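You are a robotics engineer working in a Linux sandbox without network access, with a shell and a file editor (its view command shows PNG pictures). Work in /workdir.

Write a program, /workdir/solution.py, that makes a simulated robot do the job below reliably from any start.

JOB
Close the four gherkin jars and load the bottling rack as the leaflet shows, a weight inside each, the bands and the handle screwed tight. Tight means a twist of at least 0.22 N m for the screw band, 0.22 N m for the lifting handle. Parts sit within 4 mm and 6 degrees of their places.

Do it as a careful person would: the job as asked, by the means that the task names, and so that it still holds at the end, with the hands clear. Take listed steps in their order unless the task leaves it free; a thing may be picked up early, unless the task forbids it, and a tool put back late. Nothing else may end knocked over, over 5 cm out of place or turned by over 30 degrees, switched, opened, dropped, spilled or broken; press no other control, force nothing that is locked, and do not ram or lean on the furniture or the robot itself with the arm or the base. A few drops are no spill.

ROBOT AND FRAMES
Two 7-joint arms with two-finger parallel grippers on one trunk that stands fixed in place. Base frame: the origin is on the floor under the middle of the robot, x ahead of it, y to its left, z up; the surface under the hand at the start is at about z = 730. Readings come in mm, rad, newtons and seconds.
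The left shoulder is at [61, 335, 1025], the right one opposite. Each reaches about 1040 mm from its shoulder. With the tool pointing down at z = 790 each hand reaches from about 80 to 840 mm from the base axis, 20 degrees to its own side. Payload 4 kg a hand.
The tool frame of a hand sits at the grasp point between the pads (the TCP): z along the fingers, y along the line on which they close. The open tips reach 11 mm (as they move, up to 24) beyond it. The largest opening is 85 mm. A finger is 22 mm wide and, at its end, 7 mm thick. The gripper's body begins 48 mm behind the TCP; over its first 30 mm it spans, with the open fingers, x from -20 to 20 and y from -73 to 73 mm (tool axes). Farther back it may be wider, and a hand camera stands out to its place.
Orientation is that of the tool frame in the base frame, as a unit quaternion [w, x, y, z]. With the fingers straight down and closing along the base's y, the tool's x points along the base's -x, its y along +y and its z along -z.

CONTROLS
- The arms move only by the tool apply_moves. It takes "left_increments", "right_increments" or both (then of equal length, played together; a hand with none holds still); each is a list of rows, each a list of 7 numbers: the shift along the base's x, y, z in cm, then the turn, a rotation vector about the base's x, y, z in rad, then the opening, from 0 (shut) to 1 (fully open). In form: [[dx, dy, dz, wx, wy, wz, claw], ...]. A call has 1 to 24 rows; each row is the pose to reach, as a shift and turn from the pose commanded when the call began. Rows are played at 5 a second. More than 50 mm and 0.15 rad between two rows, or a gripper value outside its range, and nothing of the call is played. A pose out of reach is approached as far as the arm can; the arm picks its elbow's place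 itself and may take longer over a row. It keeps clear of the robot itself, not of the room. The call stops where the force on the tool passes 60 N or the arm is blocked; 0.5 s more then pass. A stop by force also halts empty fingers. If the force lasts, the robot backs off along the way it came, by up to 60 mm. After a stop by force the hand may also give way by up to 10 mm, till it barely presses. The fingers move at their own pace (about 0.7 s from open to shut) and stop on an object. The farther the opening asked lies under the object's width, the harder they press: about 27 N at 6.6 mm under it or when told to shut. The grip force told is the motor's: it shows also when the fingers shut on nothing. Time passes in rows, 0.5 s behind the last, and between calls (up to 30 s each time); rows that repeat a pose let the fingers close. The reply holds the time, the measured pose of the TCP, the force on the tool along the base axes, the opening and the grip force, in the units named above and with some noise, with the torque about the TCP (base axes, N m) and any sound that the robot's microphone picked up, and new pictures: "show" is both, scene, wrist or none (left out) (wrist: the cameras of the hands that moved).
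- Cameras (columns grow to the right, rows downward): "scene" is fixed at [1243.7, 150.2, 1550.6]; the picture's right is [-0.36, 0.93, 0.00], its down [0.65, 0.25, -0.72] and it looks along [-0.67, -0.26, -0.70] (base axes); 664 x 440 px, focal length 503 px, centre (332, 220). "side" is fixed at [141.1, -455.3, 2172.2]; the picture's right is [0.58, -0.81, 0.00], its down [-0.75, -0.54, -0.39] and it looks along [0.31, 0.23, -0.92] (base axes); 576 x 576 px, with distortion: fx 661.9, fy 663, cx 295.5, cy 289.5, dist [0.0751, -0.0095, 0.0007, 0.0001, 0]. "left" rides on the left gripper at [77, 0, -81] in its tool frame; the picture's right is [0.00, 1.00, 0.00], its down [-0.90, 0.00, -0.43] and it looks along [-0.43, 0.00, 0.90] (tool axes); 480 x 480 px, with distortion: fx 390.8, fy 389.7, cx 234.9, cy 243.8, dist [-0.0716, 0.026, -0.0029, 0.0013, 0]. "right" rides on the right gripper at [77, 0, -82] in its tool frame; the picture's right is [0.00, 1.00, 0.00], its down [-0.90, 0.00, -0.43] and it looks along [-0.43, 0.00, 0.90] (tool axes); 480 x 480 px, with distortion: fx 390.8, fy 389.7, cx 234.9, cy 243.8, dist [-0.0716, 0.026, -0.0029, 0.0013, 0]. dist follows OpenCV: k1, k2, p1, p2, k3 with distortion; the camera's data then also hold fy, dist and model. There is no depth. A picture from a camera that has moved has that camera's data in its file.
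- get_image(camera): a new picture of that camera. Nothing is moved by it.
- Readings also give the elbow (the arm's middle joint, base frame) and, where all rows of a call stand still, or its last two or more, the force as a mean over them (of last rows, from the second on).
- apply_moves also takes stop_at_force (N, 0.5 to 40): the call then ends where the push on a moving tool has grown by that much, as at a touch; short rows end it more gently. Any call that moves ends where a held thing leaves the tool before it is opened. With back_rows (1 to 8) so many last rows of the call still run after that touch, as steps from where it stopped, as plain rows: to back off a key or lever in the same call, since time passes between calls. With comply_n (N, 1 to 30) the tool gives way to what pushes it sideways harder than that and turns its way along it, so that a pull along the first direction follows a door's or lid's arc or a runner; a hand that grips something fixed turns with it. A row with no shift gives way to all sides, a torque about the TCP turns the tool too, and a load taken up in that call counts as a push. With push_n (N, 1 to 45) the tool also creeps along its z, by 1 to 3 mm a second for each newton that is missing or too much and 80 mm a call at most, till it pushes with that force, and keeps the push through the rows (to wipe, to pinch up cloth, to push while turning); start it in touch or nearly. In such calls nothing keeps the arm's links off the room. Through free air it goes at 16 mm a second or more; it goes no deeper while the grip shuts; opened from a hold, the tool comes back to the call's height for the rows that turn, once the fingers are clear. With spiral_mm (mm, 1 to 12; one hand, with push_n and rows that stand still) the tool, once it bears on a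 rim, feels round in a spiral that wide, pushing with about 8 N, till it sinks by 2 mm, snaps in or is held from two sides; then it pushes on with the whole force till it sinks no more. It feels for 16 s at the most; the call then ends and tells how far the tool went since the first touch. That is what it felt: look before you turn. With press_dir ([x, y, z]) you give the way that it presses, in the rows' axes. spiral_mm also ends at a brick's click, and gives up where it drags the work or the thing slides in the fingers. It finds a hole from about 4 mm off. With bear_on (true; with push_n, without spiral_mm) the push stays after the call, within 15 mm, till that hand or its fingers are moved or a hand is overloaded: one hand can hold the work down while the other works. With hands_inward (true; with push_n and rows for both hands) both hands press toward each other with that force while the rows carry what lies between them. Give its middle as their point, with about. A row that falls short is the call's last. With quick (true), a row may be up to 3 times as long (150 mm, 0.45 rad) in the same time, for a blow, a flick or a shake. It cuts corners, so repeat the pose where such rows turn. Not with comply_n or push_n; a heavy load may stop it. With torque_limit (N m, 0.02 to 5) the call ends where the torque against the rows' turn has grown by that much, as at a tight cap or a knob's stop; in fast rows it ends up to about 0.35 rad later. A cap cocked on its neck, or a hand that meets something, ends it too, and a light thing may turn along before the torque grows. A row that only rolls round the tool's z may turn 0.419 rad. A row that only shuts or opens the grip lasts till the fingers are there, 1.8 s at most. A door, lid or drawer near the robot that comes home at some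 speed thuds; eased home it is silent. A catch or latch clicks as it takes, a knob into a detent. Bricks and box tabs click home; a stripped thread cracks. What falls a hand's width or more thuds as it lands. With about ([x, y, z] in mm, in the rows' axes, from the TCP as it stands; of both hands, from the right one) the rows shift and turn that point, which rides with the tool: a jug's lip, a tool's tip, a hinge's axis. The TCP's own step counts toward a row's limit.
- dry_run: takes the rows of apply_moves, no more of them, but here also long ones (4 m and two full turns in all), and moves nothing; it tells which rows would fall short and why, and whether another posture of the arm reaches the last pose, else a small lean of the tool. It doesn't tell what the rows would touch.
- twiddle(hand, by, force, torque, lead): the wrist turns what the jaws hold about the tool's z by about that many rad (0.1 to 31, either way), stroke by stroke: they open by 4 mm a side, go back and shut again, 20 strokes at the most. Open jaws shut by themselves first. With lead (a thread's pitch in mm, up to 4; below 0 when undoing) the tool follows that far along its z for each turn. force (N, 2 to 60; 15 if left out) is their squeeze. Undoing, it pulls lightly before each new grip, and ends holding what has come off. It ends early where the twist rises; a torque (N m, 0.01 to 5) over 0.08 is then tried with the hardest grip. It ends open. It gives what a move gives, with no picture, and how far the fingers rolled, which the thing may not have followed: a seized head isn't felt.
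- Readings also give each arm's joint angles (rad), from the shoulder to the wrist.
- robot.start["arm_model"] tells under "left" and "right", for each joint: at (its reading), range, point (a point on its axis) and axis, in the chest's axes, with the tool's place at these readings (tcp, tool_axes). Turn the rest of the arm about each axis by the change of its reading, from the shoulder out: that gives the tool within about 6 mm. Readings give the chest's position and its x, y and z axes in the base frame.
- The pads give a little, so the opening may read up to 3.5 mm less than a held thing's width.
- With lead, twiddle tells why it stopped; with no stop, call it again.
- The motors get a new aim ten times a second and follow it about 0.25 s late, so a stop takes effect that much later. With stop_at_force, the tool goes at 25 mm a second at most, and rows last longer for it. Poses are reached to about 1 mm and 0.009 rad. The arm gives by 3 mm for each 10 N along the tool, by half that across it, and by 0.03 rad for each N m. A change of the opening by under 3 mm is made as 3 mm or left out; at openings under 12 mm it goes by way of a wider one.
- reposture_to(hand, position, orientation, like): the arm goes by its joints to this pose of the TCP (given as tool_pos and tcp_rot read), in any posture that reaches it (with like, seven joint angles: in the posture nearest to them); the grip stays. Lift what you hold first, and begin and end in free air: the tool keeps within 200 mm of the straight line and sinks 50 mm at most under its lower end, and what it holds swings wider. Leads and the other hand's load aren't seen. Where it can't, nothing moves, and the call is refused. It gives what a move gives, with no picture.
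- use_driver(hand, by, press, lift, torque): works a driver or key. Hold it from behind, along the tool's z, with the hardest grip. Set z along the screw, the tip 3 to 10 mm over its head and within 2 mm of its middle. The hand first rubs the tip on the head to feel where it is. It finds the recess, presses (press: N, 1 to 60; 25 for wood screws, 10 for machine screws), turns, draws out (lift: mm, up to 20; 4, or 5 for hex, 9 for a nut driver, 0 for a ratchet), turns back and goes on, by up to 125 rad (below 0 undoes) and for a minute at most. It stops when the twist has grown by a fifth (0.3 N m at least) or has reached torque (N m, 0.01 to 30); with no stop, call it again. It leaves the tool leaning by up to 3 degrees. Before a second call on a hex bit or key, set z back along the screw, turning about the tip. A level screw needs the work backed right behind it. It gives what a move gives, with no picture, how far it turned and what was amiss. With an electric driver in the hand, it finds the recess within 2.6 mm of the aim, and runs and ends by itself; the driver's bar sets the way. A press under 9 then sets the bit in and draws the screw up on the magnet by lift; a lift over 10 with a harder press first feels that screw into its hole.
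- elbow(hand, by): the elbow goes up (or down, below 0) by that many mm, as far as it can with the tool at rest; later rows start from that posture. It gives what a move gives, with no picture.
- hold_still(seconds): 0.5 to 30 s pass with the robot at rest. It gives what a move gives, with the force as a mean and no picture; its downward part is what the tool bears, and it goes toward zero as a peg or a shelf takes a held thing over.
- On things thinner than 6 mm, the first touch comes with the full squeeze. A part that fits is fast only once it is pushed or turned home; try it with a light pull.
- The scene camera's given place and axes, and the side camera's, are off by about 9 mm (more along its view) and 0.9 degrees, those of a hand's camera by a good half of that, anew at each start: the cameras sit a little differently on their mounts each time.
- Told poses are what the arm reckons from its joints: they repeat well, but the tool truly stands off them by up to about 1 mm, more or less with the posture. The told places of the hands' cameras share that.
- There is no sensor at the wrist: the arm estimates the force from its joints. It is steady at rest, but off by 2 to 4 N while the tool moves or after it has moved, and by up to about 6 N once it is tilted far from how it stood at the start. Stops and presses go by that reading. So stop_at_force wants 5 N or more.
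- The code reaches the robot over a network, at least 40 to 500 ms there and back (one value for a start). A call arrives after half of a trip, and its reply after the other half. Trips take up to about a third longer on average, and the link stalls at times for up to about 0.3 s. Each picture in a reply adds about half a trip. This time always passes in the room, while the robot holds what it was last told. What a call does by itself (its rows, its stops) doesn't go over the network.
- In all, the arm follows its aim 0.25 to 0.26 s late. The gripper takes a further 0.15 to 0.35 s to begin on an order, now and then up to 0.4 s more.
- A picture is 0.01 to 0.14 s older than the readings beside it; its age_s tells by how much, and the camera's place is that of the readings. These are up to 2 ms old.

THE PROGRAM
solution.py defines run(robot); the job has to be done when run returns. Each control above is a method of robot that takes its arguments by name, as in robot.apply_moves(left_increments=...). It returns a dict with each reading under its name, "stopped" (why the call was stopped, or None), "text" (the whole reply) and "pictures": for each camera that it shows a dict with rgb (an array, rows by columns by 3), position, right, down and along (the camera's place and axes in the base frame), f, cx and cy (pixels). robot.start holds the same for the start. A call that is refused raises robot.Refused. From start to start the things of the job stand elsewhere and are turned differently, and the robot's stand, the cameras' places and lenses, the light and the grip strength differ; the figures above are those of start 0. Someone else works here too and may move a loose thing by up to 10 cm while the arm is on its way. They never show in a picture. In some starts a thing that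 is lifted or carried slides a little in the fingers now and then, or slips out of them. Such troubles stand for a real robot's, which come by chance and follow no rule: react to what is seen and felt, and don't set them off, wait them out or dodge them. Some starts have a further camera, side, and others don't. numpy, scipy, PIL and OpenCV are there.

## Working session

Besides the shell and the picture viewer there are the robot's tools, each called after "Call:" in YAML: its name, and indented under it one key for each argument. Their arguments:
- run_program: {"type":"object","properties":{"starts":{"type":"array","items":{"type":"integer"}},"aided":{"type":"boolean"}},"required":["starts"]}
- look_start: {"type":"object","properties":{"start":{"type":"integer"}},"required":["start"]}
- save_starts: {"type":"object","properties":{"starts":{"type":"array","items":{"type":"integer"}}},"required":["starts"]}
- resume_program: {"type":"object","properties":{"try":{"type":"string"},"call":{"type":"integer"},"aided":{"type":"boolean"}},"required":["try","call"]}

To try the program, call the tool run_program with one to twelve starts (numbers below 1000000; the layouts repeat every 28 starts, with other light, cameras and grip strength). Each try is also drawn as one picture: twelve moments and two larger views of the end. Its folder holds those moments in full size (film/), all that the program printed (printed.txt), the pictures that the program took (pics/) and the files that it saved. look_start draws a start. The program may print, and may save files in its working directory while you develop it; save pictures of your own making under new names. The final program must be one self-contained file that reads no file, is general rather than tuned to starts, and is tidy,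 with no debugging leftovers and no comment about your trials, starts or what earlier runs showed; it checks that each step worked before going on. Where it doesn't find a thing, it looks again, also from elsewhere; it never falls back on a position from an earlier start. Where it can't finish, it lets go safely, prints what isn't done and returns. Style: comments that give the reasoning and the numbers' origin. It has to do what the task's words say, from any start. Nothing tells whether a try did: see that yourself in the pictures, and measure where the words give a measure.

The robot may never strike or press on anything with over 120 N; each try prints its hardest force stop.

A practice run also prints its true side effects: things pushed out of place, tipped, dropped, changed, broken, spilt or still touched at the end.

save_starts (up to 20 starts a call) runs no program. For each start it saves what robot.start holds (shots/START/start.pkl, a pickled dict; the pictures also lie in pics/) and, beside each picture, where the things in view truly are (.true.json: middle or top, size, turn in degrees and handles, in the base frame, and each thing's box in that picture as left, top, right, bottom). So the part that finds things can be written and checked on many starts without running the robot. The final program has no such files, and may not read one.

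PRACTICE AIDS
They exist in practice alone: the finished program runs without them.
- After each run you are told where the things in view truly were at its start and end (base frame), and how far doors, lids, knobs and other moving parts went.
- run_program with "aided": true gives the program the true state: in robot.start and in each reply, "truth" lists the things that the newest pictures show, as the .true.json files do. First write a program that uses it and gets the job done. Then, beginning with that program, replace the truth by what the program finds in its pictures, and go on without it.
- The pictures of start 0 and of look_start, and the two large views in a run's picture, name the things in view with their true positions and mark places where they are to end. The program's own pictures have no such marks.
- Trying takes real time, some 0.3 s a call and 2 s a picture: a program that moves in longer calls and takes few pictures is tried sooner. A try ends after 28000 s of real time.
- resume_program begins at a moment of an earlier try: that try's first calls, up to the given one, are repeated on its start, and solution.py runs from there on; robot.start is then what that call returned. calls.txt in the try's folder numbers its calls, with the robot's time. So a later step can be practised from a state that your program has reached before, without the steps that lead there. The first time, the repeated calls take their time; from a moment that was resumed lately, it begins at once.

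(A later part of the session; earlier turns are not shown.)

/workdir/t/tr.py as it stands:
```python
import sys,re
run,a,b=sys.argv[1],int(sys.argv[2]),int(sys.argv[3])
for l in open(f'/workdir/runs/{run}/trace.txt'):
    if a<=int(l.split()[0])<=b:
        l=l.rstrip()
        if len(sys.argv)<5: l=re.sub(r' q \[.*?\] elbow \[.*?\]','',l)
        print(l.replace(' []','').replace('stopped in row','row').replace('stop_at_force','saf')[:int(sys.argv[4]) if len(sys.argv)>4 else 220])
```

Call:
run_program:
  starts: [25,35,100,101,102,103,104,105,106,108]

```text
start 25: the program ran to its end; ended at 1124 s after 361 calls; force stops 0; side effects: none; picture: runs/020_start25/film.png
truly, at the start (base frame, mm): bottling rack middle [596.0, -166.0, 799.0], turned -94.0 degrees; square gherkin jar middle [663.0, 8.0, 775.0], turned -151.0 degrees; pickle weight middle [448.0, -63.0, 740.0], turned -158.0 degrees; glass lid middle [424.0, -248.0, 736.0], turned 25.0 degrees; square gherkin jar middle [759.0, 55.0, 775.0], turned 76.0 degrees; pickle weight middle [402.0, 228.0, 740.0], turned 85.0 degrees; glass lid middle [557.0, 110.0, 736.0], turned -162.0 degrees; square gherkin jar middle [818.0, -161.0, 775.0], turned 58.0 degrees; pickle weight middle [407.0, 135.0, 740.0], turned -3.0 degrees; glass lid middle [629.0, 151.0, 736.0], turned 1.0 degrees; square gherkin jar middle [824.0, 274.0, 775.0], turned 148.0 degrees; pickle weight middle [542.0, 193.0, 740.0], turned -90.0 degrees; glass lid middle [469.0, 103.0, 736.0], turned 90.0 degrees; hold-down ring middle [477.0, -544.0, 739.0], turned -128.0 degrees; screw band middle [516.0, -339.0, 741.0], turned 36.0 degrees; screw band middle [608.0, -369.0, 741.0], turned -84.0 degrees
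truly, at the end (base frame, mm): bottling rack middle [490.0, -99.0, 799.0], turned -95.0 degrees; square gherkin jar middle [541.0, -56.0, 782.0], turned 176.0 degrees; pickle weight middle [441.0, -141.0, 809.0], turned -133.0 degrees; glass lid middle [440.0, -141.0, 827.0], turned 94.0 degrees; square gherkin jar middle [533.0, -149.0, 782.0], turned 86.0 degrees; pickle weight middle [540.0, -56.0, 809.0], turned -49.0 degrees; glass lid middle [533.0, -150.0, 827.0], turned -166.0 degrees; square gherkin jar middle [440.0, -142.0, 782.0], turned 86.0 degrees; pickle weight middle [447.0, -47.0, 809.0], turned -74.0 degrees; glass lid middle [541.0, -57.0, 827.0], turned -101.0 degrees; square gherkin jar middle [447.0, -49.0, 782.0], turned 175.0 degrees; pickle weight middle [534.0, -149.0, 809.0], turned -12.0 degrees; glass lid middle [446.0, -48.0, 827.0], turned 70.0 degrees; hold-down ring middle [490.0, -99.0, 845.0], turned -94.0 degrees; screw band middle [533.0, -149.0, 824.0], turned -148.0 degrees; screw band middle [440.0, -142.0, 824.0], turned 115.0 degrees
The rack is loaded, with the bands and the handle tight.

start 35: the program did not end by itself; ended at 74 s after 24 calls; force stops 0; side effects: none; picture: runs/020_start35/film.png
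truly, at the start (base frame, mm): bottling rack middle [773.0, 89.0, 799.0], turned 11.0 degrees; square gherkin jar middle [648.0, 267.0, 775.0], turned -165.0 degrees; pickle weight middle [628.0, 36.0, 740.0], turned 18.0 degrees; glass lid middle [388.0, -219.0, 736.0], turned 83.0 degrees; square gherkin jar middle [488.0, 55.0, 775.0], turned -63.0 degrees; pickle weight middle [479.0, 244.0, 740.0], turned 32.0 degrees; glass lid middle [425.0, 477.0, 736.0], turned 146.0 degrees; square gherkin jar middle [847.0, 269.0, 775.0], turned 164.0 degrees; pickle weight middle [678.0, 455.0, 740.0], turned -165.0 degrees; glass lid middle [496.0, 321.0, 736.0], turned 51.0 degrees; square gherkin jar middle [582.0, 533.0, 775.0], turned -141.0 degrees; pickle weight middle [484.0, 137.0, 740.0], turned 172.0 degrees; glass lid middle [781.0, 411.0, 736.0], turned -90.0 degrees; hold-down ring middle [482.0, -361.0, 739.0], turned -179.0 degrees; screw band middle [559.0, -196.0, 741.0], turned -179.0 degrees; screw band middle [663.0, -101.0, 741.0], turned -49.0 degrees
truly, at the end (base frame, mm): bottling rack middle [773.0, 89.0, 799.0], turned 11.0 degrees; square gherkin jar middle [648.0, 267.0, 775.0], turned -165.0 degrees; pickle weight middle [628.0, 36.0, 740.0], turned 18.0 degrees; glass lid middle [388.0, -219.0, 736.0], turned 83.0 degrees; square gherkin jar middle [488.0, 55.0, 775.0], turned -63.0 degrees; pickle weight middle [479.0, 244.0, 740.0], turned 32.0 degrees; glass lid middle [425.0, 477.0, 736.0], turned 146.0 degrees; square gherkin jar middle [847.0, 269.0, 775.0], turned 164.0 degrees; pickle weight middle [678.0, 455.0, 740.0], turned -165.0 degrees; glass lid middle [496.0, 321.0, 736.0], turned 51.0 degrees; square gherkin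 jar middle [582.0, 533.0, 775.0], turned -141.0 degrees; pickle weight middle [484.0, 137.0, 740.0], turned 172.0 degrees; glass lid middle [781.0, 411.0, 736.0], turned -90.0 degrees; hold-down ring middle [482.0, -361.0, 739.0], turned -179.0 degrees; screw band middle [559.0, -196.0, 741.0], turned -179.0 degrees; screw band middle [663.0, -101.0, 741.0], turned -49.0 degrees

start 100: the program ran to its end; ended at 1125 s after 365 calls; force stops 0; side effects: none; picture: runs/020_start100/film.png
truly, at the start (base frame, mm): bottling rack middle [588.0, -55.0, 799.0], turned -94.0 degrees; square gherkin jar middle [681.0, 258.0, 775.0], turned -22.0 degrees; pickle weight middle [354.0, 67.0, 740.0], turned 161.0 degrees; glass lid middle [430.0, 78.0, 736.0], turned -27.0 degrees; square gherkin jar middle [593.0, 201.0, 775.0], turned -102.0 degrees; pickle weight middle [525.0, 222.0, 740.0], turned 89.0 degrees; glass lid middle [436.0, 286.0, 736.0], turned 31.0 degrees; square gherkin jar middle [540.0, 331.0, 775.0], turned 165.0 degrees; pickle weight middle [727.0, -2.0, 740.0], turned 62.0 degrees; glass lid middle [427.0, -77.0, 736.0], turned -22.0 degrees; square gherkin jar middle [796.0, 357.0, 775.0], turned -57.0 degrees; pickle weight middle [580.0, 413.0, 740.0], turned -115.0 degrees; glass lid middle [457.0, 458.0, 736.0], turned -40.0 degrees; hold-down ring middle [449.0, -442.0, 739.0], turned 68.0 degrees; screw band middle [519.0, 112.0, 741.0], turned 77.0 degrees; screw band middle [408.0, -273.0, 741.0], turned -114.0 degrees
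truly, at the end (base frame, mm): bottling rack middle [551.0, -33.0, 799.0], turned -94.0 degrees; square gherkin jar middle [594.0, -84.0, 782.0], turned -3.0 degrees; pickle weight middle [509.0, 17.0, 809.0], turned 170.0 degrees; glass lid middle [501.0, -77.0, 827.0], turned -19.0 degrees; square gherkin jar middle [602.0, 11.0, 782.0], turned 176.0 degrees; pickle weight middle [601.0, 10.0, 809.0], turned -36.0 degrees; glass lid middle [508.0, 17.0, 827.0], turned 10.0 degrees; square gherkin jar middle [508.0, 16.0, 782.0], turned 177.0 degrees; pickle weight middle [593.0, -85.0, 809.0], turned 162.0 degrees; glass lid middle [594.0, -84.0, 827.0], turned 123.0 degrees; square gherkin jar middle [501.0, -78.0, 782.0], turned -93.0 degrees; pickle weight middle [502.0, -77.0, 809.0], turned -108.0 degrees; glass lid middle [602.0, 10.0, 827.0], turned -161.0 degrees; hold-down ring middle [551.0, -34.0, 845.0], turned 86.0 degrees; screw band middle [508.0, 16.0, 824.0], turned 167.0 degrees; screw band middle [501.0, -78.0, 824.0], turned 76.0 degrees
Setback: the weight is no longer where it was
The rack is loaded, with the bands and the handle tight.

start 101: the program ran to its end; ended at 1050 s after 377 calls; force stops 0; side effects: none; picture: runs/020_start101/film.png
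truly, at the start (base frame, mm): bottling rack middle [820.0, 32.0, 799.0], turned -147.0 degrees; square gherkin jar middle [759.0, 260.0, 775.0], turned 4.0 degrees; pickle weight middle [622.0, -91.0, 740.0], turned -111.0 degrees; glass lid middle [565.0, 131.0, 736.0], turned 148.0 degrees; square gherkin jar middle [495.0, 248.0, 775.0], turned 1.0 degrees; pickle weight middle [495.0, 98.0, 740.0], turned -6.0 degrees; glass lid middle [674.0, 207.0, 736.0], turned -123.0 degrees; square gherkin jar middle [614.0, 529.0, 775.0], turned -155.0 degrees; pickle weight middle [533.0, 378.0, 740.0], turned -167.0 degrees; glass lid middle [786.0, 394.0, 736.0], turned -2.0 degrees; square gherkin jar middle [661.0, 387.0, 775.0], turned -138.0 degrees; pickle weight middle [557.0, 28.0, 740.0], turned 86.0 degrees; glass lid middle [523.0, 458.0, 736.0], turned -14.0 degrees; hold-down ring middle [531.0, -371.0, 739.0], turned -66.0 degrees; screw band middle [640.0, 32.0, 741.0], turned 146.0 degrees; screw band middle [731.0, -267.0, 741.0], turned -47.0 degrees
truly, at the end (base frame, mm): bottling rack middle [601.0, -2.0, 799.0], turned -154.0 degrees; square gherkin jar middle [580.0, -65.0, 782.0], turned 26.0 degrees; pickle weight middle [664.0, -22.0, 809.0], turned 5.0 degrees; glass lid middle [663.0, -24.0, 827.0], turned 159.0 degrees; square gherkin jar middle [622.0, 60.0, 782.0], turned -63.0 degrees; pickle weight middle [579.0, -64.0, 809.0], turned 81.0 degrees; glass lid middle [537.0, 19.0, 827.0], turned -127.0 degrees; square gherkin jar middle [537.0, 19.0, 782.0], turned -153.0 degrees; pickle weight middle [623.0, 60.0, 809.0], turned 115.0 degrees; glass lid middle [580.0, -65.0, 827.0], turned 36.0 degrees; square gherkin jar middle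 [664.0, -23.0, 782.0], turned -153.0 degrees; pickle weight middle [537.0, 20.0, 809.0], turned 85.0 degrees; glass lid middle [621.0, 60.0, 827.0], turned -102.0 degrees; hold-down ring middle [601.0, -2.0, 845.0], turned -64.0 degrees; screw band middle [622.0, 60.0, 824.0], turned -178.0 degrees; screw band middle [537.0, 19.0, 824.0], turned 130.0 degrees
The rack is loaded, with the bands and the handle tight.

start 102: the program did not end by itself; ended at 72 s after 24 calls; force stops 0; side effects: none; picture: runs/020_start102/film.png
truly, at the start (base frame, mm): bottling rack middle [609.0, 28.0, 799.0], turned -87.0 degrees; square gherkin jar middle [624.0, 559.0, 775.0], turned 27.0 degrees; pickle weight middle [807.0, 43.0, 740.0], turned 79.0 degrees; glass lid middle [450.0, 297.0, 736.0], turned 129.0 degrees; square gherkin jar middle [594.0, 295.0, 775.0], turned -154.0 degrees; pickle weight middle [582.0, 424.0, 740.0], turned 1.0 degrees; glass lid middle [444.0, 90.0, 736.0], turned 163.0 degrees; square gherkin jar middle [738.0, 392.0, 775.0], turned 2.0 degrees; pickle weight middle [685.0, 211.0, 740.0], turned 9.0 degrees; glass lid middle [512.0, 380.0, 736.0], turned -107.0 degrees; square gherkin jar middle [785.0, 294.0, 775.0], turned 50.0 degrees; pickle weight middle [503.0, 522.0, 740.0], turned 20.0 degrees; glass lid middle [512.0, 181.0, 736.0], turned 177.0 degrees; hold-down ring middle [474.0, -314.0, 739.0], turned -101.0 degrees; screw band middle [585.0, -178.0, 741.0], turned 2.0 degrees; screw band middle [449.0, -89.0, 741.0], turned 15.0 degrees
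truly, at the end (base frame, mm): bottling rack middle [609.0, 28.0, 799.0], turned -87.0 degrees; square gherkin jar middle [624.0, 559.0, 775.0], turned 27.0 degrees; pickle weight middle [807.0, 43.0, 740.0], turned 79.0 degrees; glass lid middle [450.0, 297.0, 736.0], turned 129.0 degrees; square gherkin jar middle [594.0, 295.0, 775.0], turned -154.0 degrees; pickle weight middle [582.0, 424.0, 740.0], turned 1.0 degrees; glass lid middle [444.0, 90.0, 736.0], turned 163.0 degrees; square gherkin jar middle [738.0, 392.0, 775.0], turned 2.0 degrees; pickle weight middle [685.0, 211.0, 740.0], turned 9.0 degrees; glass lid middle [512.0, 380.0, 736.0], turned -107.0 degrees; square gherkin jar middle [785.0, 294.0, 775.0], turned 50.0 degrees; pickle weight middle [503.0, 522.0, 740.0], turned 20.0 degrees; glass lid middle [512.0, 181.0, 736.0], turned 177.0 degrees; hold-down ring middle [474.0, -314.0, 739.0], turned -101.0 degrees; screw band middle [585.0, -178.0, 741.0], turned 2.0 degrees; screw band middle [449.0, -89.0, 741.0], turned 15.0 degrees

start 103: the program ran to its end; ended at 3425 s after 1244 calls; force stops 0; side effects: none; picture: runs/020_start103/film.png
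truly, at the start (base frame, mm): bottling rack middle [630.0, -37.0, 799.0], turned 85.0 degrees; square gherkin jar middle [542.0, 137.0, 775.0], turned 28.0 degrees; pickle weight middle [505.0, 240.0, 740.0], turned -62.0 degrees; glass lid middle [704.0, 132.0, 736.0], turned -106.0 degrees; square gherkin jar middle [647.0, 224.0, 775.0], turned -135.0 degrees; pickle weight middle [492.0, 430.0, 740.0], turned -109.0 degrees; glass lid middle [434.0, 284.0, 736.0], turned -99.0 degrees; square gherkin jar middle [773.0, 289.0, 775.0], turned -1.0 degrees; pickle weight middle [824.0, 70.0, 740.0], turned 3.0 degrees; glass lid middle [881.0, 205.0, 736.0], turned 167.0 degrees; square gherkin jar middle [882.0, 309.0, 775.0], turned -121.0 degrees; pickle weight middle [729.0, 383.0, 740.0], turned 179.0 degrees; glass lid middle [635.0, 360.0, 736.0], turned -125.0 degrees; hold-down ring middle [532.0, -518.0, 739.0], turned 148.0 degrees; screw band middle [625.0, -281.0, 741.0], turned -19.0 degrees; screw band middle [788.0, -95.0, 741.0], turned 73.0 degrees
truly, at the end (base frame, mm): bottling rack middle [578.0, 0.0, 799.0], turned 80.0 degrees; square gherkin jar middle [540.0, 55.0, 782.0], turned 81.0 degrees; pickle weight middle [633.0, 40.0, 809.0], turned -169.0 degrees; glass lid middle [616.0, -54.0, 827.0], turned -28.0 degrees; square gherkin jar middle [632.0, 39.0, 782.0], turned 170.0 degrees; pickle weight middle [541.0, 56.0, 809.0], turned -154.0 degrees; glass lid middle [540.0, 55.0, 827.0], turned -117.0 degrees; square gherkin jar middle [616.0, -54.0, 782.0], turned 81.0 degrees; pickle weight middle [504.0, -123.0, 762.0], turned -14.0 degrees; glass lid middle [504.0, -139.0, 757.0], turned 172.0 degrees; square gherkin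 jar middle [504.0, -97.0, 775.0], turned 67.0 degrees; pickle weight middle [616.0, -53.0, 809.0], turned -105.0 degrees; glass lid middle [632.0, 39.0, 827.0], turned 122.0 degrees; hold-down ring middle [532.0, -518.0, 739.0], turned 148.0 degrees; screw band middle [616.0, -54.0, 824.0], turned 156.0 degrees; screw band middle [788.0, -95.0, 741.0], turned 73.0 degrees
Setback: the jar isn't seen in its place
Setback: the hand didn't arrive
Setback: the jar isn't seen in its place
Setback: the band doesn't get tight
Setback: the band doesn't go in
Setback: the band doesn't go in
Setback: the band doesn't go in
Setback: the band doesn't go in
Setback: the band doesn't go in
Setback: the band doesn't go in
Setback: the band doesn't go in
Setback: the band doesn't go in
Setback: the band doesn't go in
Setback: the band doesn't go in
Setback: the band doesn't go in
Setback: the band doesn't go in
Setback: the band doesn't go in
Setback: the band doesn't go in
Setback: the band doesn't go in
Setback: the band doesn't go in
Setback: the band doesn't go in
Setback: the band doesn't go in
Setback: the band doesn't go in
Setback: the band doesn't go in
Setback: the band doesn't go in
Setback: the band doesn't go in
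Setback: the band doesn't go in
Setback: the band doesn't go in
Setback: the band doesn't go in
Setback: the band didn't stay where it was set down
Setback: the band isn't seen in its place
Setback: the band isn't seen in its place
Setback: the band isn't seen in its place
Setback: the band isn't seen in its place
Not done: 3 x band, 1 x ring, 1 x handle

start 104: the program ran to its end; ended at 1554 s after 499 calls; force stops 0; side effects: none; picture: runs/020_start104/film.png
truly, at the start (base frame, mm): bottling rack middle [567.0, -29.0, 799.0], turned -91.0 degrees; square gherkin jar middle [807.0, 277.0, 775.0], turned -36.0 degrees; pickle weight middle [381.0, 381.0, 740.0], turned -112.0 degrees; glass lid middle [414.0, -10.0, 736.0], turned -21.0 degrees; square gherkin jar middle [753.0, 130.0, 775.0], turned 25.0 degrees; pickle weight middle [412.0, 130.0, 740.0], turned -139.0 degrees; glass lid middle [418.0, -144.0, 736.0], turned -2.0 degrees; square gherkin jar middle [541.0, 432.0, 775.0], turned 20.0 degrees; pickle weight middle [560.0, 334.0, 740.0], turned 148.0 degrees; glass lid middle [547.0, 192.0, 736.0], turned 168.0 degrees; square gherkin jar middle [642.0, 263.0, 775.0], turned -87.0 degrees; pickle weight middle [373.0, 303.0, 740.0], turned -85.0 degrees; glass lid middle [474.0, 248.0, 736.0], turned -101.0 degrees; hold-down ring middle [459.0, -365.0, 739.0], turned -88.0 degrees; screw band middle [739.0, -75.0, 741.0], turned -43.0 degrees; screw band middle [621.0, -210.0, 741.0], turned 140.0 degrees
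truly, at the end (base frame, mm): bottling rack middle [567.0, -29.0, 799.0], turned -91.0 degrees; square gherkin jar middle [519.0, -76.0, 782.0], turned 0.0 degrees; pickle weight middle [521.0, 18.0, 809.0], turned -167.0 degrees; glass lid middle [520.0, 18.0, 827.0], turned -92.0 degrees; square gherkin jar middle [614.0, -78.0, 782.0], turned 1.0 degrees; pickle weight middle [519.0, -77.0, 809.0], turned -91.0 degrees; glass lid middle [519.0, -77.0, 827.0], turned 27.0 degrees; square gherkin jar middle [521.0, 19.0, 782.0], turned -8.0 degrees; pickle weight middle [615.0, 18.0, 809.0], turned 40.0 degrees; glass lid middle [614.0, -77.0, 827.0], turned -101.0 degrees; square gherkin jar middle [615.0, 17.0, 782.0], turned 180.0 degrees; pickle weight middle [613.0, -78.0, 809.0], turned -83.0 degrees; glass lid middle [614.0, 16.0, 827.0], turned 165.0 degrees; hold-down ring middle [459.0, -365.0, 739.0], turned -88.0 degrees; screw band middle [521.0, 19.0, 824.0], turned 70.0 degrees; screw band middle [614.0, -78.0, 824.0], turned -48.0 degrees
Setback: the band doesn't get tight
Setback: no way is found to fetch the band
Setback: no band is found
Setback: no band is found
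Setback: no band is found
Setback: no band is found
Not done: 1 x band, 1 x ring, 1 x handle

start 105: the program ran to its end; ended at 1004 s after 368 calls; force stops 0; side effects: none; picture: runs/020_start105/film.png
truly, at the start (base frame, mm): bottling rack middle [604.0, -151.0, 799.0], turned -91.0 degrees; square gherkin jar middle [762.0, 28.0, 775.0], turned 14.0 degrees; pickle weight middle [426.0, 47.0, 740.0], turned -14.0 degrees; glass lid middle [435.0, -69.0, 736.0], turned 40.0 degrees; square gherkin jar middle [690.0, 120.0, 775.0], turned -8.0 degrees; pickle weight middle [645.0, -11.0, 740.0], turned 42.0 degrees; glass lid middle [528.0, 127.0, 736.0], turned -71.0 degrees; square gherkin jar middle [521.0, -15.0, 775.0], turned 83.0 degrees; pickle weight middle [729.0, 212.0, 740.0], turned 71.0 degrees; glass lid middle [755.0, 322.0, 736.0], turned -60.0 degrees; square gherkin jar middle [636.0, 285.0, 775.0], turned 8.0 degrees; pickle weight middle [536.0, 249.0, 740.0], turned -108.0 degrees; glass lid middle [434.0, 235.0, 736.0], turned -74.0 degrees; hold-down ring middle [450.0, -422.0, 739.0], turned -84.0 degrees; screw band middle [811.0, -85.0, 741.0], turned 144.0 degrees; screw band middle [592.0, -340.0, 741.0], turned -84.0 degrees
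truly, at the end (base frame, mm): bottling rack middle [480.0, -111.0, 799.0], turned -90.0 degrees; square gherkin jar middle [433.0, -158.0, 782.0], turned -1.0 degrees; pickle weight middle [435.0, -64.0, 809.0], turned -20.0 degrees; glass lid middle [526.0, -64.0, 827.0], turned -41.0 degrees; square gherkin jar middle [528.0, -159.0, 782.0], turned -1.0 degrees; pickle weight middle [434.0, -157.0, 809.0], turned 95.0 degrees; glass lid middle [528.0, -159.0, 827.0], turned -33.0 degrees; square gherkin jar middle [527.0, -65.0, 782.0], turned 89.0 degrees; pickle weight middle [527.0, -158.0, 809.0], turned 146.0 degrees; glass lid middle [434.0, -157.0, 827.0], turned -46.0 degrees; square gherkin jar middle [433.0, -63.0, 782.0], turned 0.0 degrees; pickle weight middle [527.0, -64.0, 809.0], turned 156.0 degrees; glass lid middle [434.0, -64.0, 827.0], turned -109.0 degrees; hold-down ring middle [480.0, -110.0, 845.0], turned -91.0 degrees; screw band middle [433.0, -63.0, 824.0], turned -72.0 degrees; screw band middle [528.0, -159.0, 824.0], turned 98.0 degrees
The rack is loaded, with the bands and the handle tight.

start 106: the program ran to its end; ended at 2630 s after 953 calls; force stops 0; side effects: none; picture: runs/020_start106/film.png
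truly, at the start (base frame, mm): bottling rack middle [610.0, -50.0, 799.0], turned -90.0 degrees; square gherkin jar middle [466.0, 53.0, 775.0], turned -153.0 degrees; pickle weight middle [550.0, 156.0, 740.0], turned 38.0 degrees; glass lid middle [419.0, -80.0, 736.0], turned -161.0 degrees; square gherkin jar middle [788.0, 353.0, 775.0], turned 161.0 degrees; pickle weight middle [391.0, 88.0, 740.0], turned 72.0 degrees; glass lid middle [443.0, 168.0, 736.0], turned 90.0 degrees; square gherkin jar middle [413.0, 296.0, 775.0], turned -24.0 degrees; pickle weight middle [575.0, 90.0, 740.0], turned 174.0 degrees; glass lid middle [758.0, 479.0, 736.0], turned 80.0 degrees; square gherkin jar middle [607.0, 299.0, 775.0], turned 147.0 degrees; pickle weight middle [872.0, 83.0, 740.0], turned -108.0 degrees; glass lid middle [500.0, 461.0, 736.0], turned 78.0 degrees; hold-down ring middle [477.0, -331.0, 739.0], turned 103.0 degrees; screw band middle [717.0, -240.0, 741.0], turned 157.0 degrees; screw band middle [687.0, -341.0, 741.0], turned 21.0 degrees
truly, at the end (base frame, mm): 
Setback: the weight has slipped
Setback: the band doesn't get tight
Setback: the band doesn't go in
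Setback: the band doesn't go in
Setback: the band doesn't go in
Setback: the band doesn't go in
Setback: the band doesn't go in
Setback: the band doesn't go in
Setback: the band doesn't go in
Setback: the band doesn't go in
Setback: the band doesn't go in
Setback: the band doesn't go in
Setback: the band doesn't go in
Setback: the band doesn't go in
Setback: the band doesn't go in
Setback: the band doesn't go in
Setback: the band doesn't go in
Setback: the band doesn't go in
Setback: the band doesn't go in
Setback: the band didn't stay where it was set down
Setback: the band isn't seen in its place
Setback: the band isn't seen in its place
Setback: the band isn't seen in its place
Setback: the band isn't seen in its place
Not done: 3 x band, 1 x ring, 1 x handle

start 108: the program ran to its end; ended at 1404 s after 484 calls; force stops 0; side effects: none; picture: runs/020_start108/film.png
truly, at the start (base frame, mm): bottling rack middle [588.0, -8.0, 799.0], turned -11.0 degrees; square gherkin jar middle [751.0, 162.0, 775.0], turned 10.0 degrees; pickle weight middle [537.0, 433.0, 740.0], turned -124.0 degrees; glass lid middle [667.0, 158.0, 736.0], turned -143.0 degrees; square gherkin jar middle [548.0, 539.0, 775.0], turned -42.0 degrees; pickle weight middle [623.0, 285.0, 740.0], turned -128.0 degrees; glass lid middle [549.0, 208.0, 736.0], turned 4.0 degrees; square gherkin jar middle [612.0, 442.0, 775.0], turned 84.0 degrees; pickle weight middle [502.0, 331.0, 740.0], turned -98.0 degrees; glass lid middle [425.0, 181.0, 736.0], turned -111.0 degrees; square gherkin jar middle [790.0, 257.0, 775.0], turned -127.0 degrees; pickle weight middle [749.0, 409.0, 740.0], turned -160.0 degrees; glass lid middle [394.0, 341.0, 736.0], turned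 -161.0 degrees; hold-down ring middle [494.0, -384.0, 739.0], turned -173.0 degrees; screw band middle [473.0, -233.0, 741.0], turned -109.0 degrees; screw band middle [569.0, -194.0, 741.0], turned -70.0 degrees
truly, at the end (base frame, mm): bottling rack middle [588.0, -8.0, 799.0], turned -11.0 degrees; square gherkin jar middle [626.0, -64.0, 782.0], turned 79.0 degrees; pickle weight middle [645.0, 28.0, 809.0], turned 110.0 degrees; glass lid middle [626.0, -64.0, 827.0], turned -59.0 degrees; square gherkin jar middle [551.0, 47.0, 782.0], turned -98.0 degrees; pickle weight middle [534.0, -46.0, 809.0], turned -121.0 degrees; glass lid middle [644.0, 29.0, 827.0], turned -98.0 degrees; square gherkin jar middle [644.0, 29.0, 782.0], turned -11.0 degrees; pickle weight middle [550.0, 46.0, 809.0], turned -129.0 degrees; glass lid middle [534.0, -46.0, 827.0], turned -79.0 degrees; square gherkin jar middle [534.0, -46.0, 782.0], turned -101.0 degrees; pickle weight middle [626.0, -64.0, 809.0], turned -94.0 degrees; glass lid middle [551.0, 46.0, 827.0], turned 171.0 degrees; hold-down ring middle [589.0, -9.0, 845.0], turned 169.0 degrees; screw band middle [534.0, -46.0, 824.0], turned 126.0 degrees; screw band middle [626.0, -64.0, 824.0], turned 87.0 degrees
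Setback: the handle has come off its thread
Setback: the handle isn't seen in its place
Setback: the handle isn't seen in its place
Setback: the fingers didn't get hold of the handle
Setback: no handle is found
Setback: no handle is found
Setback: no handle is found
Setback: no handle is found
Not done: 1 x handle
```

```bash
cd /workdir; for s in 35 102; do ls runs/020_start$s; cat runs/020_start$s/printed.txt | tail -5; tail -4 runs/020_start$s/notes.txt | cut -c1-200; tail -2 runs/020_start$s/calls.txt; done; python3 t/rep.py 020 | grep -v "doesn't go in\|insert band" | cut -c1-130 | head -90
```

```text
calls.txt
film
film.png
notes.txt
pics
printed.txt
solution.py
trace.txt
views.pkl
24 74 find band [0.8, 0.76, 0.7, 0.65]
24 74 find lid [0.79, 0.73, 0.69, 0.69, 0.19, 0.18, 0.11, 0.1]
24 74 find weight [0.7, 0.68, 0.67, 0.66, 0.12, 0.12, 0.11, 0.11]
24 74 find jar [0.57, 0.54, 0.51, 0.48, 0.1, 0.08, 0.07, 0.0]
23 70.5 s apply_moves
24 74.0 s apply_moves
calls.txt
film
film.png
notes.txt
pics
printed.txt
solution.py
trace.txt
views.pkl
14 42 mount left [-2.53 -7.34  6.77  1.27 -0.11  1.83] 0.17
23 68.9 s apply_moves
24 72.3 s apply_moves
== 020_start25 {'look': 0.6, 'down': 0.6, 'rack': 0.59, 'load': 0.45, 'placed': 0.46} leans [0, 12, 24, 50]
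== 020_start35 {} leans []
== 020_start100 {'look': 0.11, 'down': 0.58, 'rack': 0.55, 'load': 0.47, 'placed': 0.42} leans [0, 12, 50]
   85 290 look weight left 0.11 [520.7 231.2] [-3.4 7.7] 0.0 lean 0 merit 9.2
   85 290 HITCH the weight is no longer where it was
   108 376 rack 0.63 [-0.21 -3.91] 0.03
   128 434 down weight 0.65 [ 1.3 -5.3] 0.0
   317 971 down handle 0.72 [ 1.4 -4.3] 0.0
== 020_start101 {'look': 0.61, 'down': 0.59, 'rack': 0.59, 'load': 0.45, 'placed': 0.45} leans [0, 12, 24, 50]
   38 128 down weight 0.71 [-3.3 7.7] 0.0
   61 188 rack 0.66 [ 9.78 -4.55] -3.33
   69 209 rack 0.62 [ 3.88 -0.98] -3.75
   304 835 not tight [ 0. -0.11 -0.16 -0.24 0.27 0.43 0.4 0.31 0.25 0.22]
   330 898 down handle 0.68 [ 1.4 -4.2] -0.6
== 020_start102 {} leans []
== 020_start103 {'look': 0.6, 'rack': 0.57, 'load': 0.49, 'placed': 0.35, 'down': 0.25} leans [0, 12, 24]
   32 113 rack 0.7 [7.17 0.28] -4.27
   61 198 HITCH the jar isn't seen in its place
   79 263 HITCH the hand didn't arrive
   97 328 HITCH the jar isn't seen in its place
   234 691 not tight [ 0. -0.06 -0.04 0.06 0.34 0.3 0.26 0.29 0.26 0.14]
   286 790 not tight [ 0. -0.11 -0.06 -0.06 0.29 0.23 0.29 0.38 0.49 0.32]
   300 809 not tight [ 0. -0.06 0.04 0.03 -0.08 0.24 0.34 0.32 0.36 0.14]
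   314 832 not tight [ 0. -0.15 0.26 0.43 0.34 0.53 0.35 0.33 0.24 0.29]
   314 832 HITCH the band doesn't get tight
   340 919 load band 0.55 [ 2.2 -0. 0. ] 0.0 slid 0.72 [0.4 0.1 1.9]
   368 1004 load band 0.67 [-0.1 -0.5 0. ] -0.0 slid 0.72 [-1. -0.2 1. ]
   402 1100 load band 0.66 [ 1.1 -0.3 0. ] 0.0 slid 0.72 [ 0.1 -0.3 1.1]
   434 1194 load band 0.64 [ 1.3 -0.1 0. ] -0.0 slid 0.73 [0.2 0.1 1.2]
   530 1470 load band 0.57 [1.8 0.2 0. ] 0.0 slid 0.72 [0.2 0.3 1.7]
   562 1561 load band 0.65 [ 0.7 -0.3 -0. ] 0.0 slid 0.72 [-0.3 -0.1 1.2]
   564 1564 load band 0.65 [ 1.1 -0.1 -0. ] 0.0 slid 0.72 [0.2 0.1 1. ]
   596 1658 load band 0.67 [ 0.2 -0.4 0. ] -0.0 slid 0.72 [-0.6 -0.3 0.9]
   626 1749 load band 0.61 [0.7 0.1 0. ] -0.0 slid 0.72 [-0.3 0.3 1.4]
   658 1842 load band 0.68 [ 0.3 -0.3 -0. ] -0.0 slid 0.73 [-0.8 -0.2 1. ]
   690 1935 load band 0.66 [ 1. -0.1 -0. ] -0.0 slid 0.72 [-0.1 0.1 1.2]
   722 2030 load band 0.59 [ 0.9 -0.5 -0. ] -0.0 slid 0.72 [-0.4 -0.3 1.5]
   786 2215 load band 0.67 [ 0.3 -0.3 0. ] 0.0 slid 0.72 [-0.7 -0.2 1.1]
   852 2403 load band 0.64 [0.7 0.3 0. ] 0.0 slid 0.72 [-0.3 0.5 1.2]
   914 2582 load band 0.65 [1.3 0.1 0. ] -0.0 slid 0.72 [0.1 0.2 1.1]
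   948 2677 load band 0.63 [0.7 0.3 0. ] 0.0 slid 0.72 [-0.5 0.4 1.3]
   1010 2859 load band 0.49 [0.6 0.1 0. ] 0.0 slid 0.59 [-1.3 0.4 1.9]
   1044 2956 load band 0.67 [ 0.7 -0.3 0. ] 0.0 slid 0.73 [-0.3 -0.1 1.1]
   1074 3045 load band 0.59 [ 1.5 -0.1 0. ] 0.0 slid 0.71 [-0.1 -0. 1.6]
   1106 3138 load band 0.66 [ 0.7 -0.1 0. ] -0.0 slid 0.72 [-0.2 0.1 1.1]
   1114 3152 down band 0.25 [10.4 -6.8] 0.0
   1114 3152 HITCH the band didn't stay where it was set down
   1132 3219 HITCH the band isn't seen in its place
   1151 3285 HITCH the band isn't seen in its place
   1170 3351 HITCH the band isn't seen in its place
   1188 3417 HITCH the band isn't seen in its place
== 020_start104 {'look': 0.61, 'load': 0.51, 'rack': 0.59, 'placed': 0.42, 'down': 0.63} leans [0, 12]
   167 539 not tight [0. 0.22 0.04 0.07 0.05 0.16 0.2 0.23 0.28 0.38]
   284 858 not tight [ 0. -0.12 -0.01 0.23 0.41 0.32 0.29 0.42 0.37 0.36]
   298 880 not tight [ 0. -0.08 -0.08 -0.24 -0.16 0.07 0.18 0.14 0.2 0.1 ]
   308 892 not tight [ 0. -0.25 -0.12 -0.09 0.36 0.27 0.27 0.29 0.22 0.24]
   322 915 not tight [ 0. -0.15 -0.08 -0.11 -0.06 0.42 0.34 0.36 0.21 0.2 ]
   336 940 not tight [ 0. -0.17 -0.25 -0.15 0.27 0.33 0.32 0.29 0.28 0.21]
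   337 946 HITCH the band doesn't get tight
   355 1018 HITCH no way is found to fetch the band
   386 1137 HITCH no band is found
   417 1269 HITCH no band is found
   448 1403 HITCH no band is found
   479 1533 HITCH no band is found
== 020_start105 {'look': 0.58, 'down': 0.56, 'rack': 0.58, 'load': 0.51, 'placed': 0.4} leans [0, 12, 24, 50]
   220 608 not tight [0. 0.03 0.02 0.23 0.31 0.28 0.33 0.23 0.18 0.2 ]
   322 859 down handle 0.68 [5.5 0.4] 1.1
== 020_start106 {'look': 0.59, 'down': 0.21, 'rack': 0.6, 'load': 0.44, 'placed': 0.41} leans [0, 12, 35]
   39 129 down weight 0.72 [-4.6 6.6] 0.0
   59 190 load jar 0.45 [ 1.1 -0.2 0. ] 0.0 slid 0.55 [ 2.3 -0.1 -3.8]
   94 282 slip weight 0.0 [560. 216. 745.]
   94 282 HITCH the weight has slipped
   134 404 down weight 0.7 [1.5 8.2] 0.0
   209 586 not tight [ 0. -0.05 -0.02 0.04 0.38 0.51 0.25 0.21 0.34 0.33]
   255 681 not tight [ 0. -0.14 -0.04 -0.12 -0.1 0.16 0.36 0.38 0.38 0.32]
   269 698 not tight [ 0. -0.1 -0.22 -0.04 0.29 0.31 0.23 0.18 0.16 0.11]
   283 719 not tight [ 0. -0.02 -0.16 -0.14 -0.16 -0.03 0.1 0.04 0.16 0.22]
   297 738 not tight [ 0. -0.11 -0.15 -0.15 -0.19 -0.12 0.21 0.04 0.06 0.07]
   298 742 HITCH the band doesn't get tight
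   578 1580 load band 0.7 [0.5 0.2 0. ] -0.0 slid 0.75 [-0.3 0.1 1.1]
   738 2059 load band 0.7 [0.6 0.1 0. ] 0.0 slid 0.75 [-0.3 -0. 1.3]
   842 2356 down band 0.21 [9.4 4.8] 0.0
   842 2356 HITCH the band didn't stay where it was set down
   860 2422 HITCH the band isn't seen in its place
   878 2490 HITCH the band isn't seen in its place
   896 2555 HITCH the band isn't seen in its place
   914 2623 HITCH the band isn't seen in its place
== 020_start108 {'look': 0.42, 'load': 0.45, 'rack': 0.56, 'placed': 0.45, 'down': 0.46} leans [0, 12]
   52 174 insert jar (-47, -47) try 0 proud 5.0
   124 371 load lid 0.72 [2.1 1.7 0. ] 0.0 slid 0.72 [1.6 1.4 0.8]
```

```bash
cd /workdir && free -m; cat /sys/fs/cgroup/memory.max /sys/fs/cgroup/memory.events 2>/dev/null; dmesg 2>/dev/null | tail -3; grep "stroke\|tight" runs/020_start104/notes.txt | cut -c1-110 | sed -n '1,70p'
```

```text
               total        used        free      shared  buff/cache   available
Mem:            3984         355        3610          13         245        3628
Swap:              0           0           0
138 468 stroke 0.65 of 8.98 False -0.12 54.9 842.7
142 480 stroke 2.85 of 8.98 False 0.05 54.0 841.1
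146 493 stroke 5.05 of 8.98 False -0.08 53.5 839.9
150 506 stroke 7.25 of 8.98 False -0.12 54.3 838.7
154 519 stroke 9.45 of 8.98 False -0.05 54.9 837.9
158 529 stroke 9.72 of 8.98 True 0.1 54.9 837.6
167 539 not tight [0.   0.22 0.04 0.07 0.05 0.16 0.2  0.23 0.28 0.38]
168 544 stroke 11.42 of 8.98 False 0.32 53.2 837.5
172 554 stroke 11.53 of 8.98 True 0.11 54.0 836.3
175 557 tight [0.   0.18 0.18 0.77] 9
185 591 stroke 2.04 of 8.98 False 0.17 53.5 842.5
189 604 stroke 4.24 of 8.98 False 0.06 54.3 841.4
193 616 stroke 6.44 of 8.98 False 0.21 54.9 839.6
197 629 stroke 8.64 of 8.98 False 0.1 54.9 838.7
201 640 stroke 9.74 of 8.98 True 0.17 54.9 837.8
207 647 tight [ 0.   -0.01 -0.05 -0.01  0.36  0.46  0.43] 37
217 682 stroke 0.14 of 8.98 False 0.16 53.2 843.5
221 695 stroke 2.34 of 8.98 False 0.08 54.3 842.5
225 708 stroke 4.54 of 8.98 False -0.01 54.9 841.1
229 721 stroke 6.74 of 8.98 False 0.04 54.9 839.7
233 734 stroke 8.94 of 8.98 False 0.13 54.3 838.7
237 745 stroke 9.73 of 8.98 True 0.09 54.0 837.9
242 751 tight [ 0.   -0.01  0.05 -0.04  0.32  0.84] -33
259 798 stroke 1.64 of 8.98 False 0.2 53.5 842.8
263 811 stroke 3.84 of 8.98 False 0.19 54.3 841.4
267 823 stroke 6.04 of 8.98 False 0.09 54.9 840.6
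271 836 stroke 8.24 of 8.98 False 0.05 54.9 839.1
275 848 stroke 9.72 of 8.98 True 0.07 54.3 838.7
284 858 not tight [ 0.   -0.12 -0.01  0.23  0.41  0.32  0.29  0.42  0.37  0.36]
285 860 stroke 10.22 of 8.98 False 0.4 54.9 838.7
289 869 stroke 10.26 of 8.98 True 0.11 54.9 838.7
298 880 not tight [ 0.   -0.08 -0.08 -0.24 -0.16  0.07  0.18  0.14  0.2   0.1 ]
299 881 stroke 10.47 of 8.98 True -0.09 54.9 839.1
308 892 not tight [ 0.   -0.25 -0.12 -0.09  0.36  0.27  0.27  0.29  0.22  0.24]
309 896 stroke 11.97 of 8.98 False 0.56 54.9 838.7
313 905 stroke 11.98 of 8.98 True 0.07 54.9 838.2
322 915 not tight [ 0.   -0.15 -0.08 -0.11 -0.06  0.42  0.34  0.36  0.21  0.2 ]
323 920 stroke 13.94 of 8.98 False 0.59 54.9 837.3
327 930 stroke 13.97 of 8.98 True 0.1 54.9 837.4
336 940 not tight [ 0.   -0.17 -0.25 -0.15  0.27  0.33  0.32  0.29  0.28  0.21]
337 946 stroke 15.92 of 8.98 False 0.62 54.9 836.9
337 946 HITCH the band doesn't get tight
```

```bash
cd /workdir && python3 t/tr.py 020_start104 272 312 170 | sed -e 's/ q \[.*//' ; for s in 25 100 101 103 104 105 106 108; do python3 - $s <<'E'
import pickle,sys,re
s=sys.argv[1]
L=[l for l in open(f'runs/020_start{s}/notes.txt') if ' tight' in l and 'HITCH' not in l]
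print(s,[('N' if 'not' in l else 'T')+str(max(map(float,re.findall(r'\[(.*?)\]',l)[0].split()))) for l in L])
E
done
```

```text
272 837.6 right 2 aim [521.75, 18.28, 839.13, -5.03, 0.0] err [-0.5, -0.5, -0.0] rot 0.1 w 64.1 F [-1.2, -0.4, 0.0] T 0.05
273 841.7 right 16 aim [521.75, 18.28, 839.13, -2.83, 0.0] err [-0.3, 0.5, 0.1] rot 0.4 w 64.1 F [-0.9, 0.4, -0.5] T 0.05
274 844.0 right 2 aim [521.75, 18.28, 839.13, -2.83, 0.0] err [-0.4, 0.2, 0.3] rot 0.5 w 54.0 F [-1.1, 0.4, -0.3] T 0.12
275 847.5 right 17 aim [521.75, 18.28, 837.9, -5.03, 0.0] err [-0.6, 0.5, 0.8] rot 41.6 w 54.3 F [-1.5, 1.4, 0.8] T 0.07
276 848.7 right 1 aim [521.75, 18.28, 838.69, -4.33, -0.01] err [-0.5, 0.2, 0.1] rot 0.6 w 54.3 F [-2.0, 1.5, 0.6] T 0.02
277 849.9 right 1 aim [521.75, 18.28, 838.67, -4.36, -0.01] err [-0.6, 0.1, 0.2] rot 0.1 w 54.3 F [-2.1, 2.3, 1.1] T 0.13
278 851.1 right 1 aim [521.75, 18.28, 838.66, -4.38, -0.01] err [-0.8, 0.2, 0.3] rot 0.6 w 54.3 F [-1.6, 2.9, 0.5] T 0.37
279 852.2 right 1 aim [521.75, 18.28, 838.64, -4.41, -0.01] err [-0.5, 0.3, 0.3] rot 0.7 w 54.3 F [-1.7, 2.6, -0.4] T 0.55
280 853.4 right 1 aim [521.75, 18.28, 838.63, -4.43, -0.01] err [-0.2, -0.5, -0.0] rot 0.5 w 54.9 F [-1.4, 2.9, -0.5] T 0.46
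281 854.5 right 1 aim [521.75, 18.28, 838.62, -4.46, -0.01] err [-0.1, -0.7, -0.1] rot 0.7 w 54.9 F [-1.4, 1.0, -1.0] T 0.43
282 855.6 right 1 aim [521.75, 18.28, 838.6, -4.48, -0.01] err [-0.2, -0.7, -0.2] rot 0.6 w 54.9 F [-1.8, 0.4, -0.4] T 0.56
283 856.7 right 1 aim [521.75, 18.28, 838.59, -4.51, -0.01] err [-0.2, -0.6, -0.2] rot 0.8 w 54.9 F [-0.5, 0.4, -0.1] T 0.51
284 857.9 right 1 aim [521.75, 18.28, 838.57, -4.53, -0.01] err [-0.3, -0.5, -0.2] rot 0.5 w 54.9 F [0.3, 0.6, -0.1] T 0.5
285 859.6 right 4 aim [521.75, 18.28, 838.3, -5.03, -0.01] err [-0.4, -0.7, 0.4] rot 0.5 w 54.9 F [-3.2, -0.4, 0.2] T 0.4
286 861.4 right 2 aim [521.75, 18.28, 838.3, -5.03, -0.01] err [0.5, -0.3, -0.2] rot 0.4 w 63.3 F [-1.5, 0.0, 0.6] T 0.02
287 865.5 right 16 aim [521.75, 18.28, 838.3, -2.83, 0.0] err [0.3, -1.3, 0.1] rot 0.3 w 63.3 F [-0.6, -0.6, 0.5] T 0.09
288 867.9 right 2 aim [521.75, 18.28, 838.3, -2.83, 0.0] err [0.1, 0.4, 0.7] rot 0.3 w 54.9 F [-1.7, -0.2, 2.9] T 0.06
289 869.2 right 17 aim [521.75, 18.28, 837.07, -5.03, 0.0] err [0.5, -0.1, 1.6] rot 123.6 w 54.9 F [-0.5, 1.2, 1.2] T 0.11
290 870.4 right 1 aim [521.75, 18.28, 838.69, -2.9, 0.0] err [0.0, 0.1, 0.1] rot 0.5 w 54.9 F [1.0, -0.4, 0.3] T 0.11
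291 871.5 right 1 aim [521.75, 18.28, 838.67, -2.92, 0.0] err [-0.1, 0.2, 0.2] rot 0.2 w 54.9 F [0.6, 0.4, 0.2] T 0.11
292 872.7 right 1 aim [521.75, 18.28, 838.66, -2.95, 0.0] err [-0.2, 0.2, 0.2] rot 0.4 w 54.9 F [0.5, -0.3, 1.1] T -0.05
293 873.8 right 1 aim [521.75, 18.28, 838.64, -2.97, 0.0] err [-0.1, 0.2, 0.3] rot 0.4 w 54.9 F [0.8, 0.3, 0.3] T 0.03
294 874.9 right 1 aim [521.75, 18.28, 838.63, -3.0, 0.0] err [-0.1, 0.4, 0.5] rot 0.6 w 54.9 F [1.4, 0.8, -0.1] T 0.26
295 876.1 right 1 aim [521.75, 18.28, 838.62, -3.02, 0.0] err [-0.3, 0.3, 0.4] rot 0.9 w 54.9 F [0.5, 0.8, 0.0] T 0.37
296 877.3 right 1 aim [521.75, 18.28, 838.6, -3.05, 0.0] err [0.1, 0.3, 0.2] rot 0.9 w 54.9 F [0.1, 0.1, 0.8] T 0.33
297 878.5 right 1 aim [521.75, 18.28, 838.59, -3.07, 0.0] err [-0.6, -0.1, 0.1] rot 0.8 w 54.9 F [-0.1, -0.3, -0.5] T 0.39
298 879.6 right 1 aim [521.75, 18.28, 838.57, -3.1, 0.0] err [-0.6, -0.1, 0.1] rot 0.7 w 54.3 F [-0.4, -0.5, 0.4] T 0.29
299 881.2 right 15 aim [521.75, 18.28, 837.5, -5.03, 0.0] err [-1.4, 0.1, 1.6] rot 99.0 w 54.9 F [-1.4, -0.8, 1.0] T -0.09
300 882.3 right 1 aim [521.75, 18.28, 839.09, -3.33, 0.01] err [-1.2, 0.5, 0.0] rot 0.6 w 54.9 F [-3.3, -0.5, 0.6] T -0.06
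301 883.4 right 1 aim [521.75, 18.28, 839.07, -3.35, 0.01] err [-0.6, 0.3, 0.1] rot 0.5 w 54.9 F [-4.0, 0.8, 1.7] T 0.07
302 884.5 right 1 aim [521.75, 18.28, 839.06, -3.38, 0.01] err [-1.1, -0.2, 0.1] rot 0.4 w 54.9 F [-4.4, 0.0, 1.2] T 0.1
303 885.8 right 1 aim [521.75, 18.28, 839.04, -3.4, 0.01] err [-0.9, 0.2, 0.1] rot 1.3 w 54.9 F [-5.2, -0.1, 0.9] T 0.55
304 886.9 right 1 aim [521.75, 18.28, 839.03, -3.43, 0.01] err [-0.4, 0.3, 0.1] rot 1.2 w 54.9 F [-4.8, -0.3, 0.4] T 0.46
305 888.1 right 1 aim [521.75, 18.28, 839.02, -3.45, 0.01] err [0.0, 0.2, 0.1] rot 1.3 w 54.9 F [-2.4, 0.2, 0.2] T 0.46
306 889.2 right 1 aim [521.75, 18.28, 839.0, -3.48, 0.01] err [0.1, 0.1, 0.1] rot 1.4 w 54.9 F [-1.9, 0.4, 0.1] T 0.48
307 890.4 right 1 aim [521.75, 18.28, 838.99, -3.5, 0.01] err [0.1, 0.1, 0.1] rot 1.3 w 54.9 F [-2.3, -0.2, 0.4] T 0.41
308 891.5 right 1 aim [521.75, 18.28, 838.97, -3.53, 0.01] err [0.0, 0.0, 0.1] rot 1.0 w 54.9 F [-1.7, -0.4, 0.2] T 0.43
309 895.7 right 12 aim [521.75, 18.28, 838.14, -5.03, 0.01] err [-0.3, 0.5, 0.6] rot 0.8 w 54.9 F [-3.0, -0.1, 2.5] T 0.56
310 897.4 right 2 aim [521.75, 18.28, 838.14, -5.03, 0.01] err [0.0, -0.1, 0.2] rot 0.4 w 63.3 F [-1.5, -0.1, -0.7] T 0.12
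311 901.5 right 16 aim [521.75, 18.28, 838.14, -2.83, 0.0] err [0.0, -0.3, -0.3] rot 0.3 w 63.3 F [-1.6, -0.2, 0.2] T 0.0
312 903.8 right 2 aim [521.75, 18.28, 838.14, -2.83, 0.0] err [0.3, 0.2, 0.2] rot 0.3 w 54.3 F [-1.7, -0.2, 0.0] T 0.02
25 ['T0.61', 'T0.72', 'T0.82', 'T0.97', 'T0.74']
100 ['T0.63', 'T0.49', 'T0.9', 'T0.72', 'T0.62']
101 ['T0.63', 'T0.61', 'T0.78', 'N0.43', 'T0.67', 'T0.63']
103 ['N0.34', 'T0.49', 'N0.49', 'N0.36', 'N0.53']
104 ['N0.38', 'T0.77', 'T0.46', 'T0.84', 'N0.42', 'N0.2', 'N0.36', 'N0.42', 'N0.33']
105 ['T0.89', 'N0.33', 'T0.65', 'T0.93', 'T0.61', 'T0.72']
106 ['N0.51', 'T0.58', 'N0.38', 'N0.31', 'N0.22', 'N0.21']
108 ['T0.83', 'T1.15', 'T0.65', 'T0.65']
```

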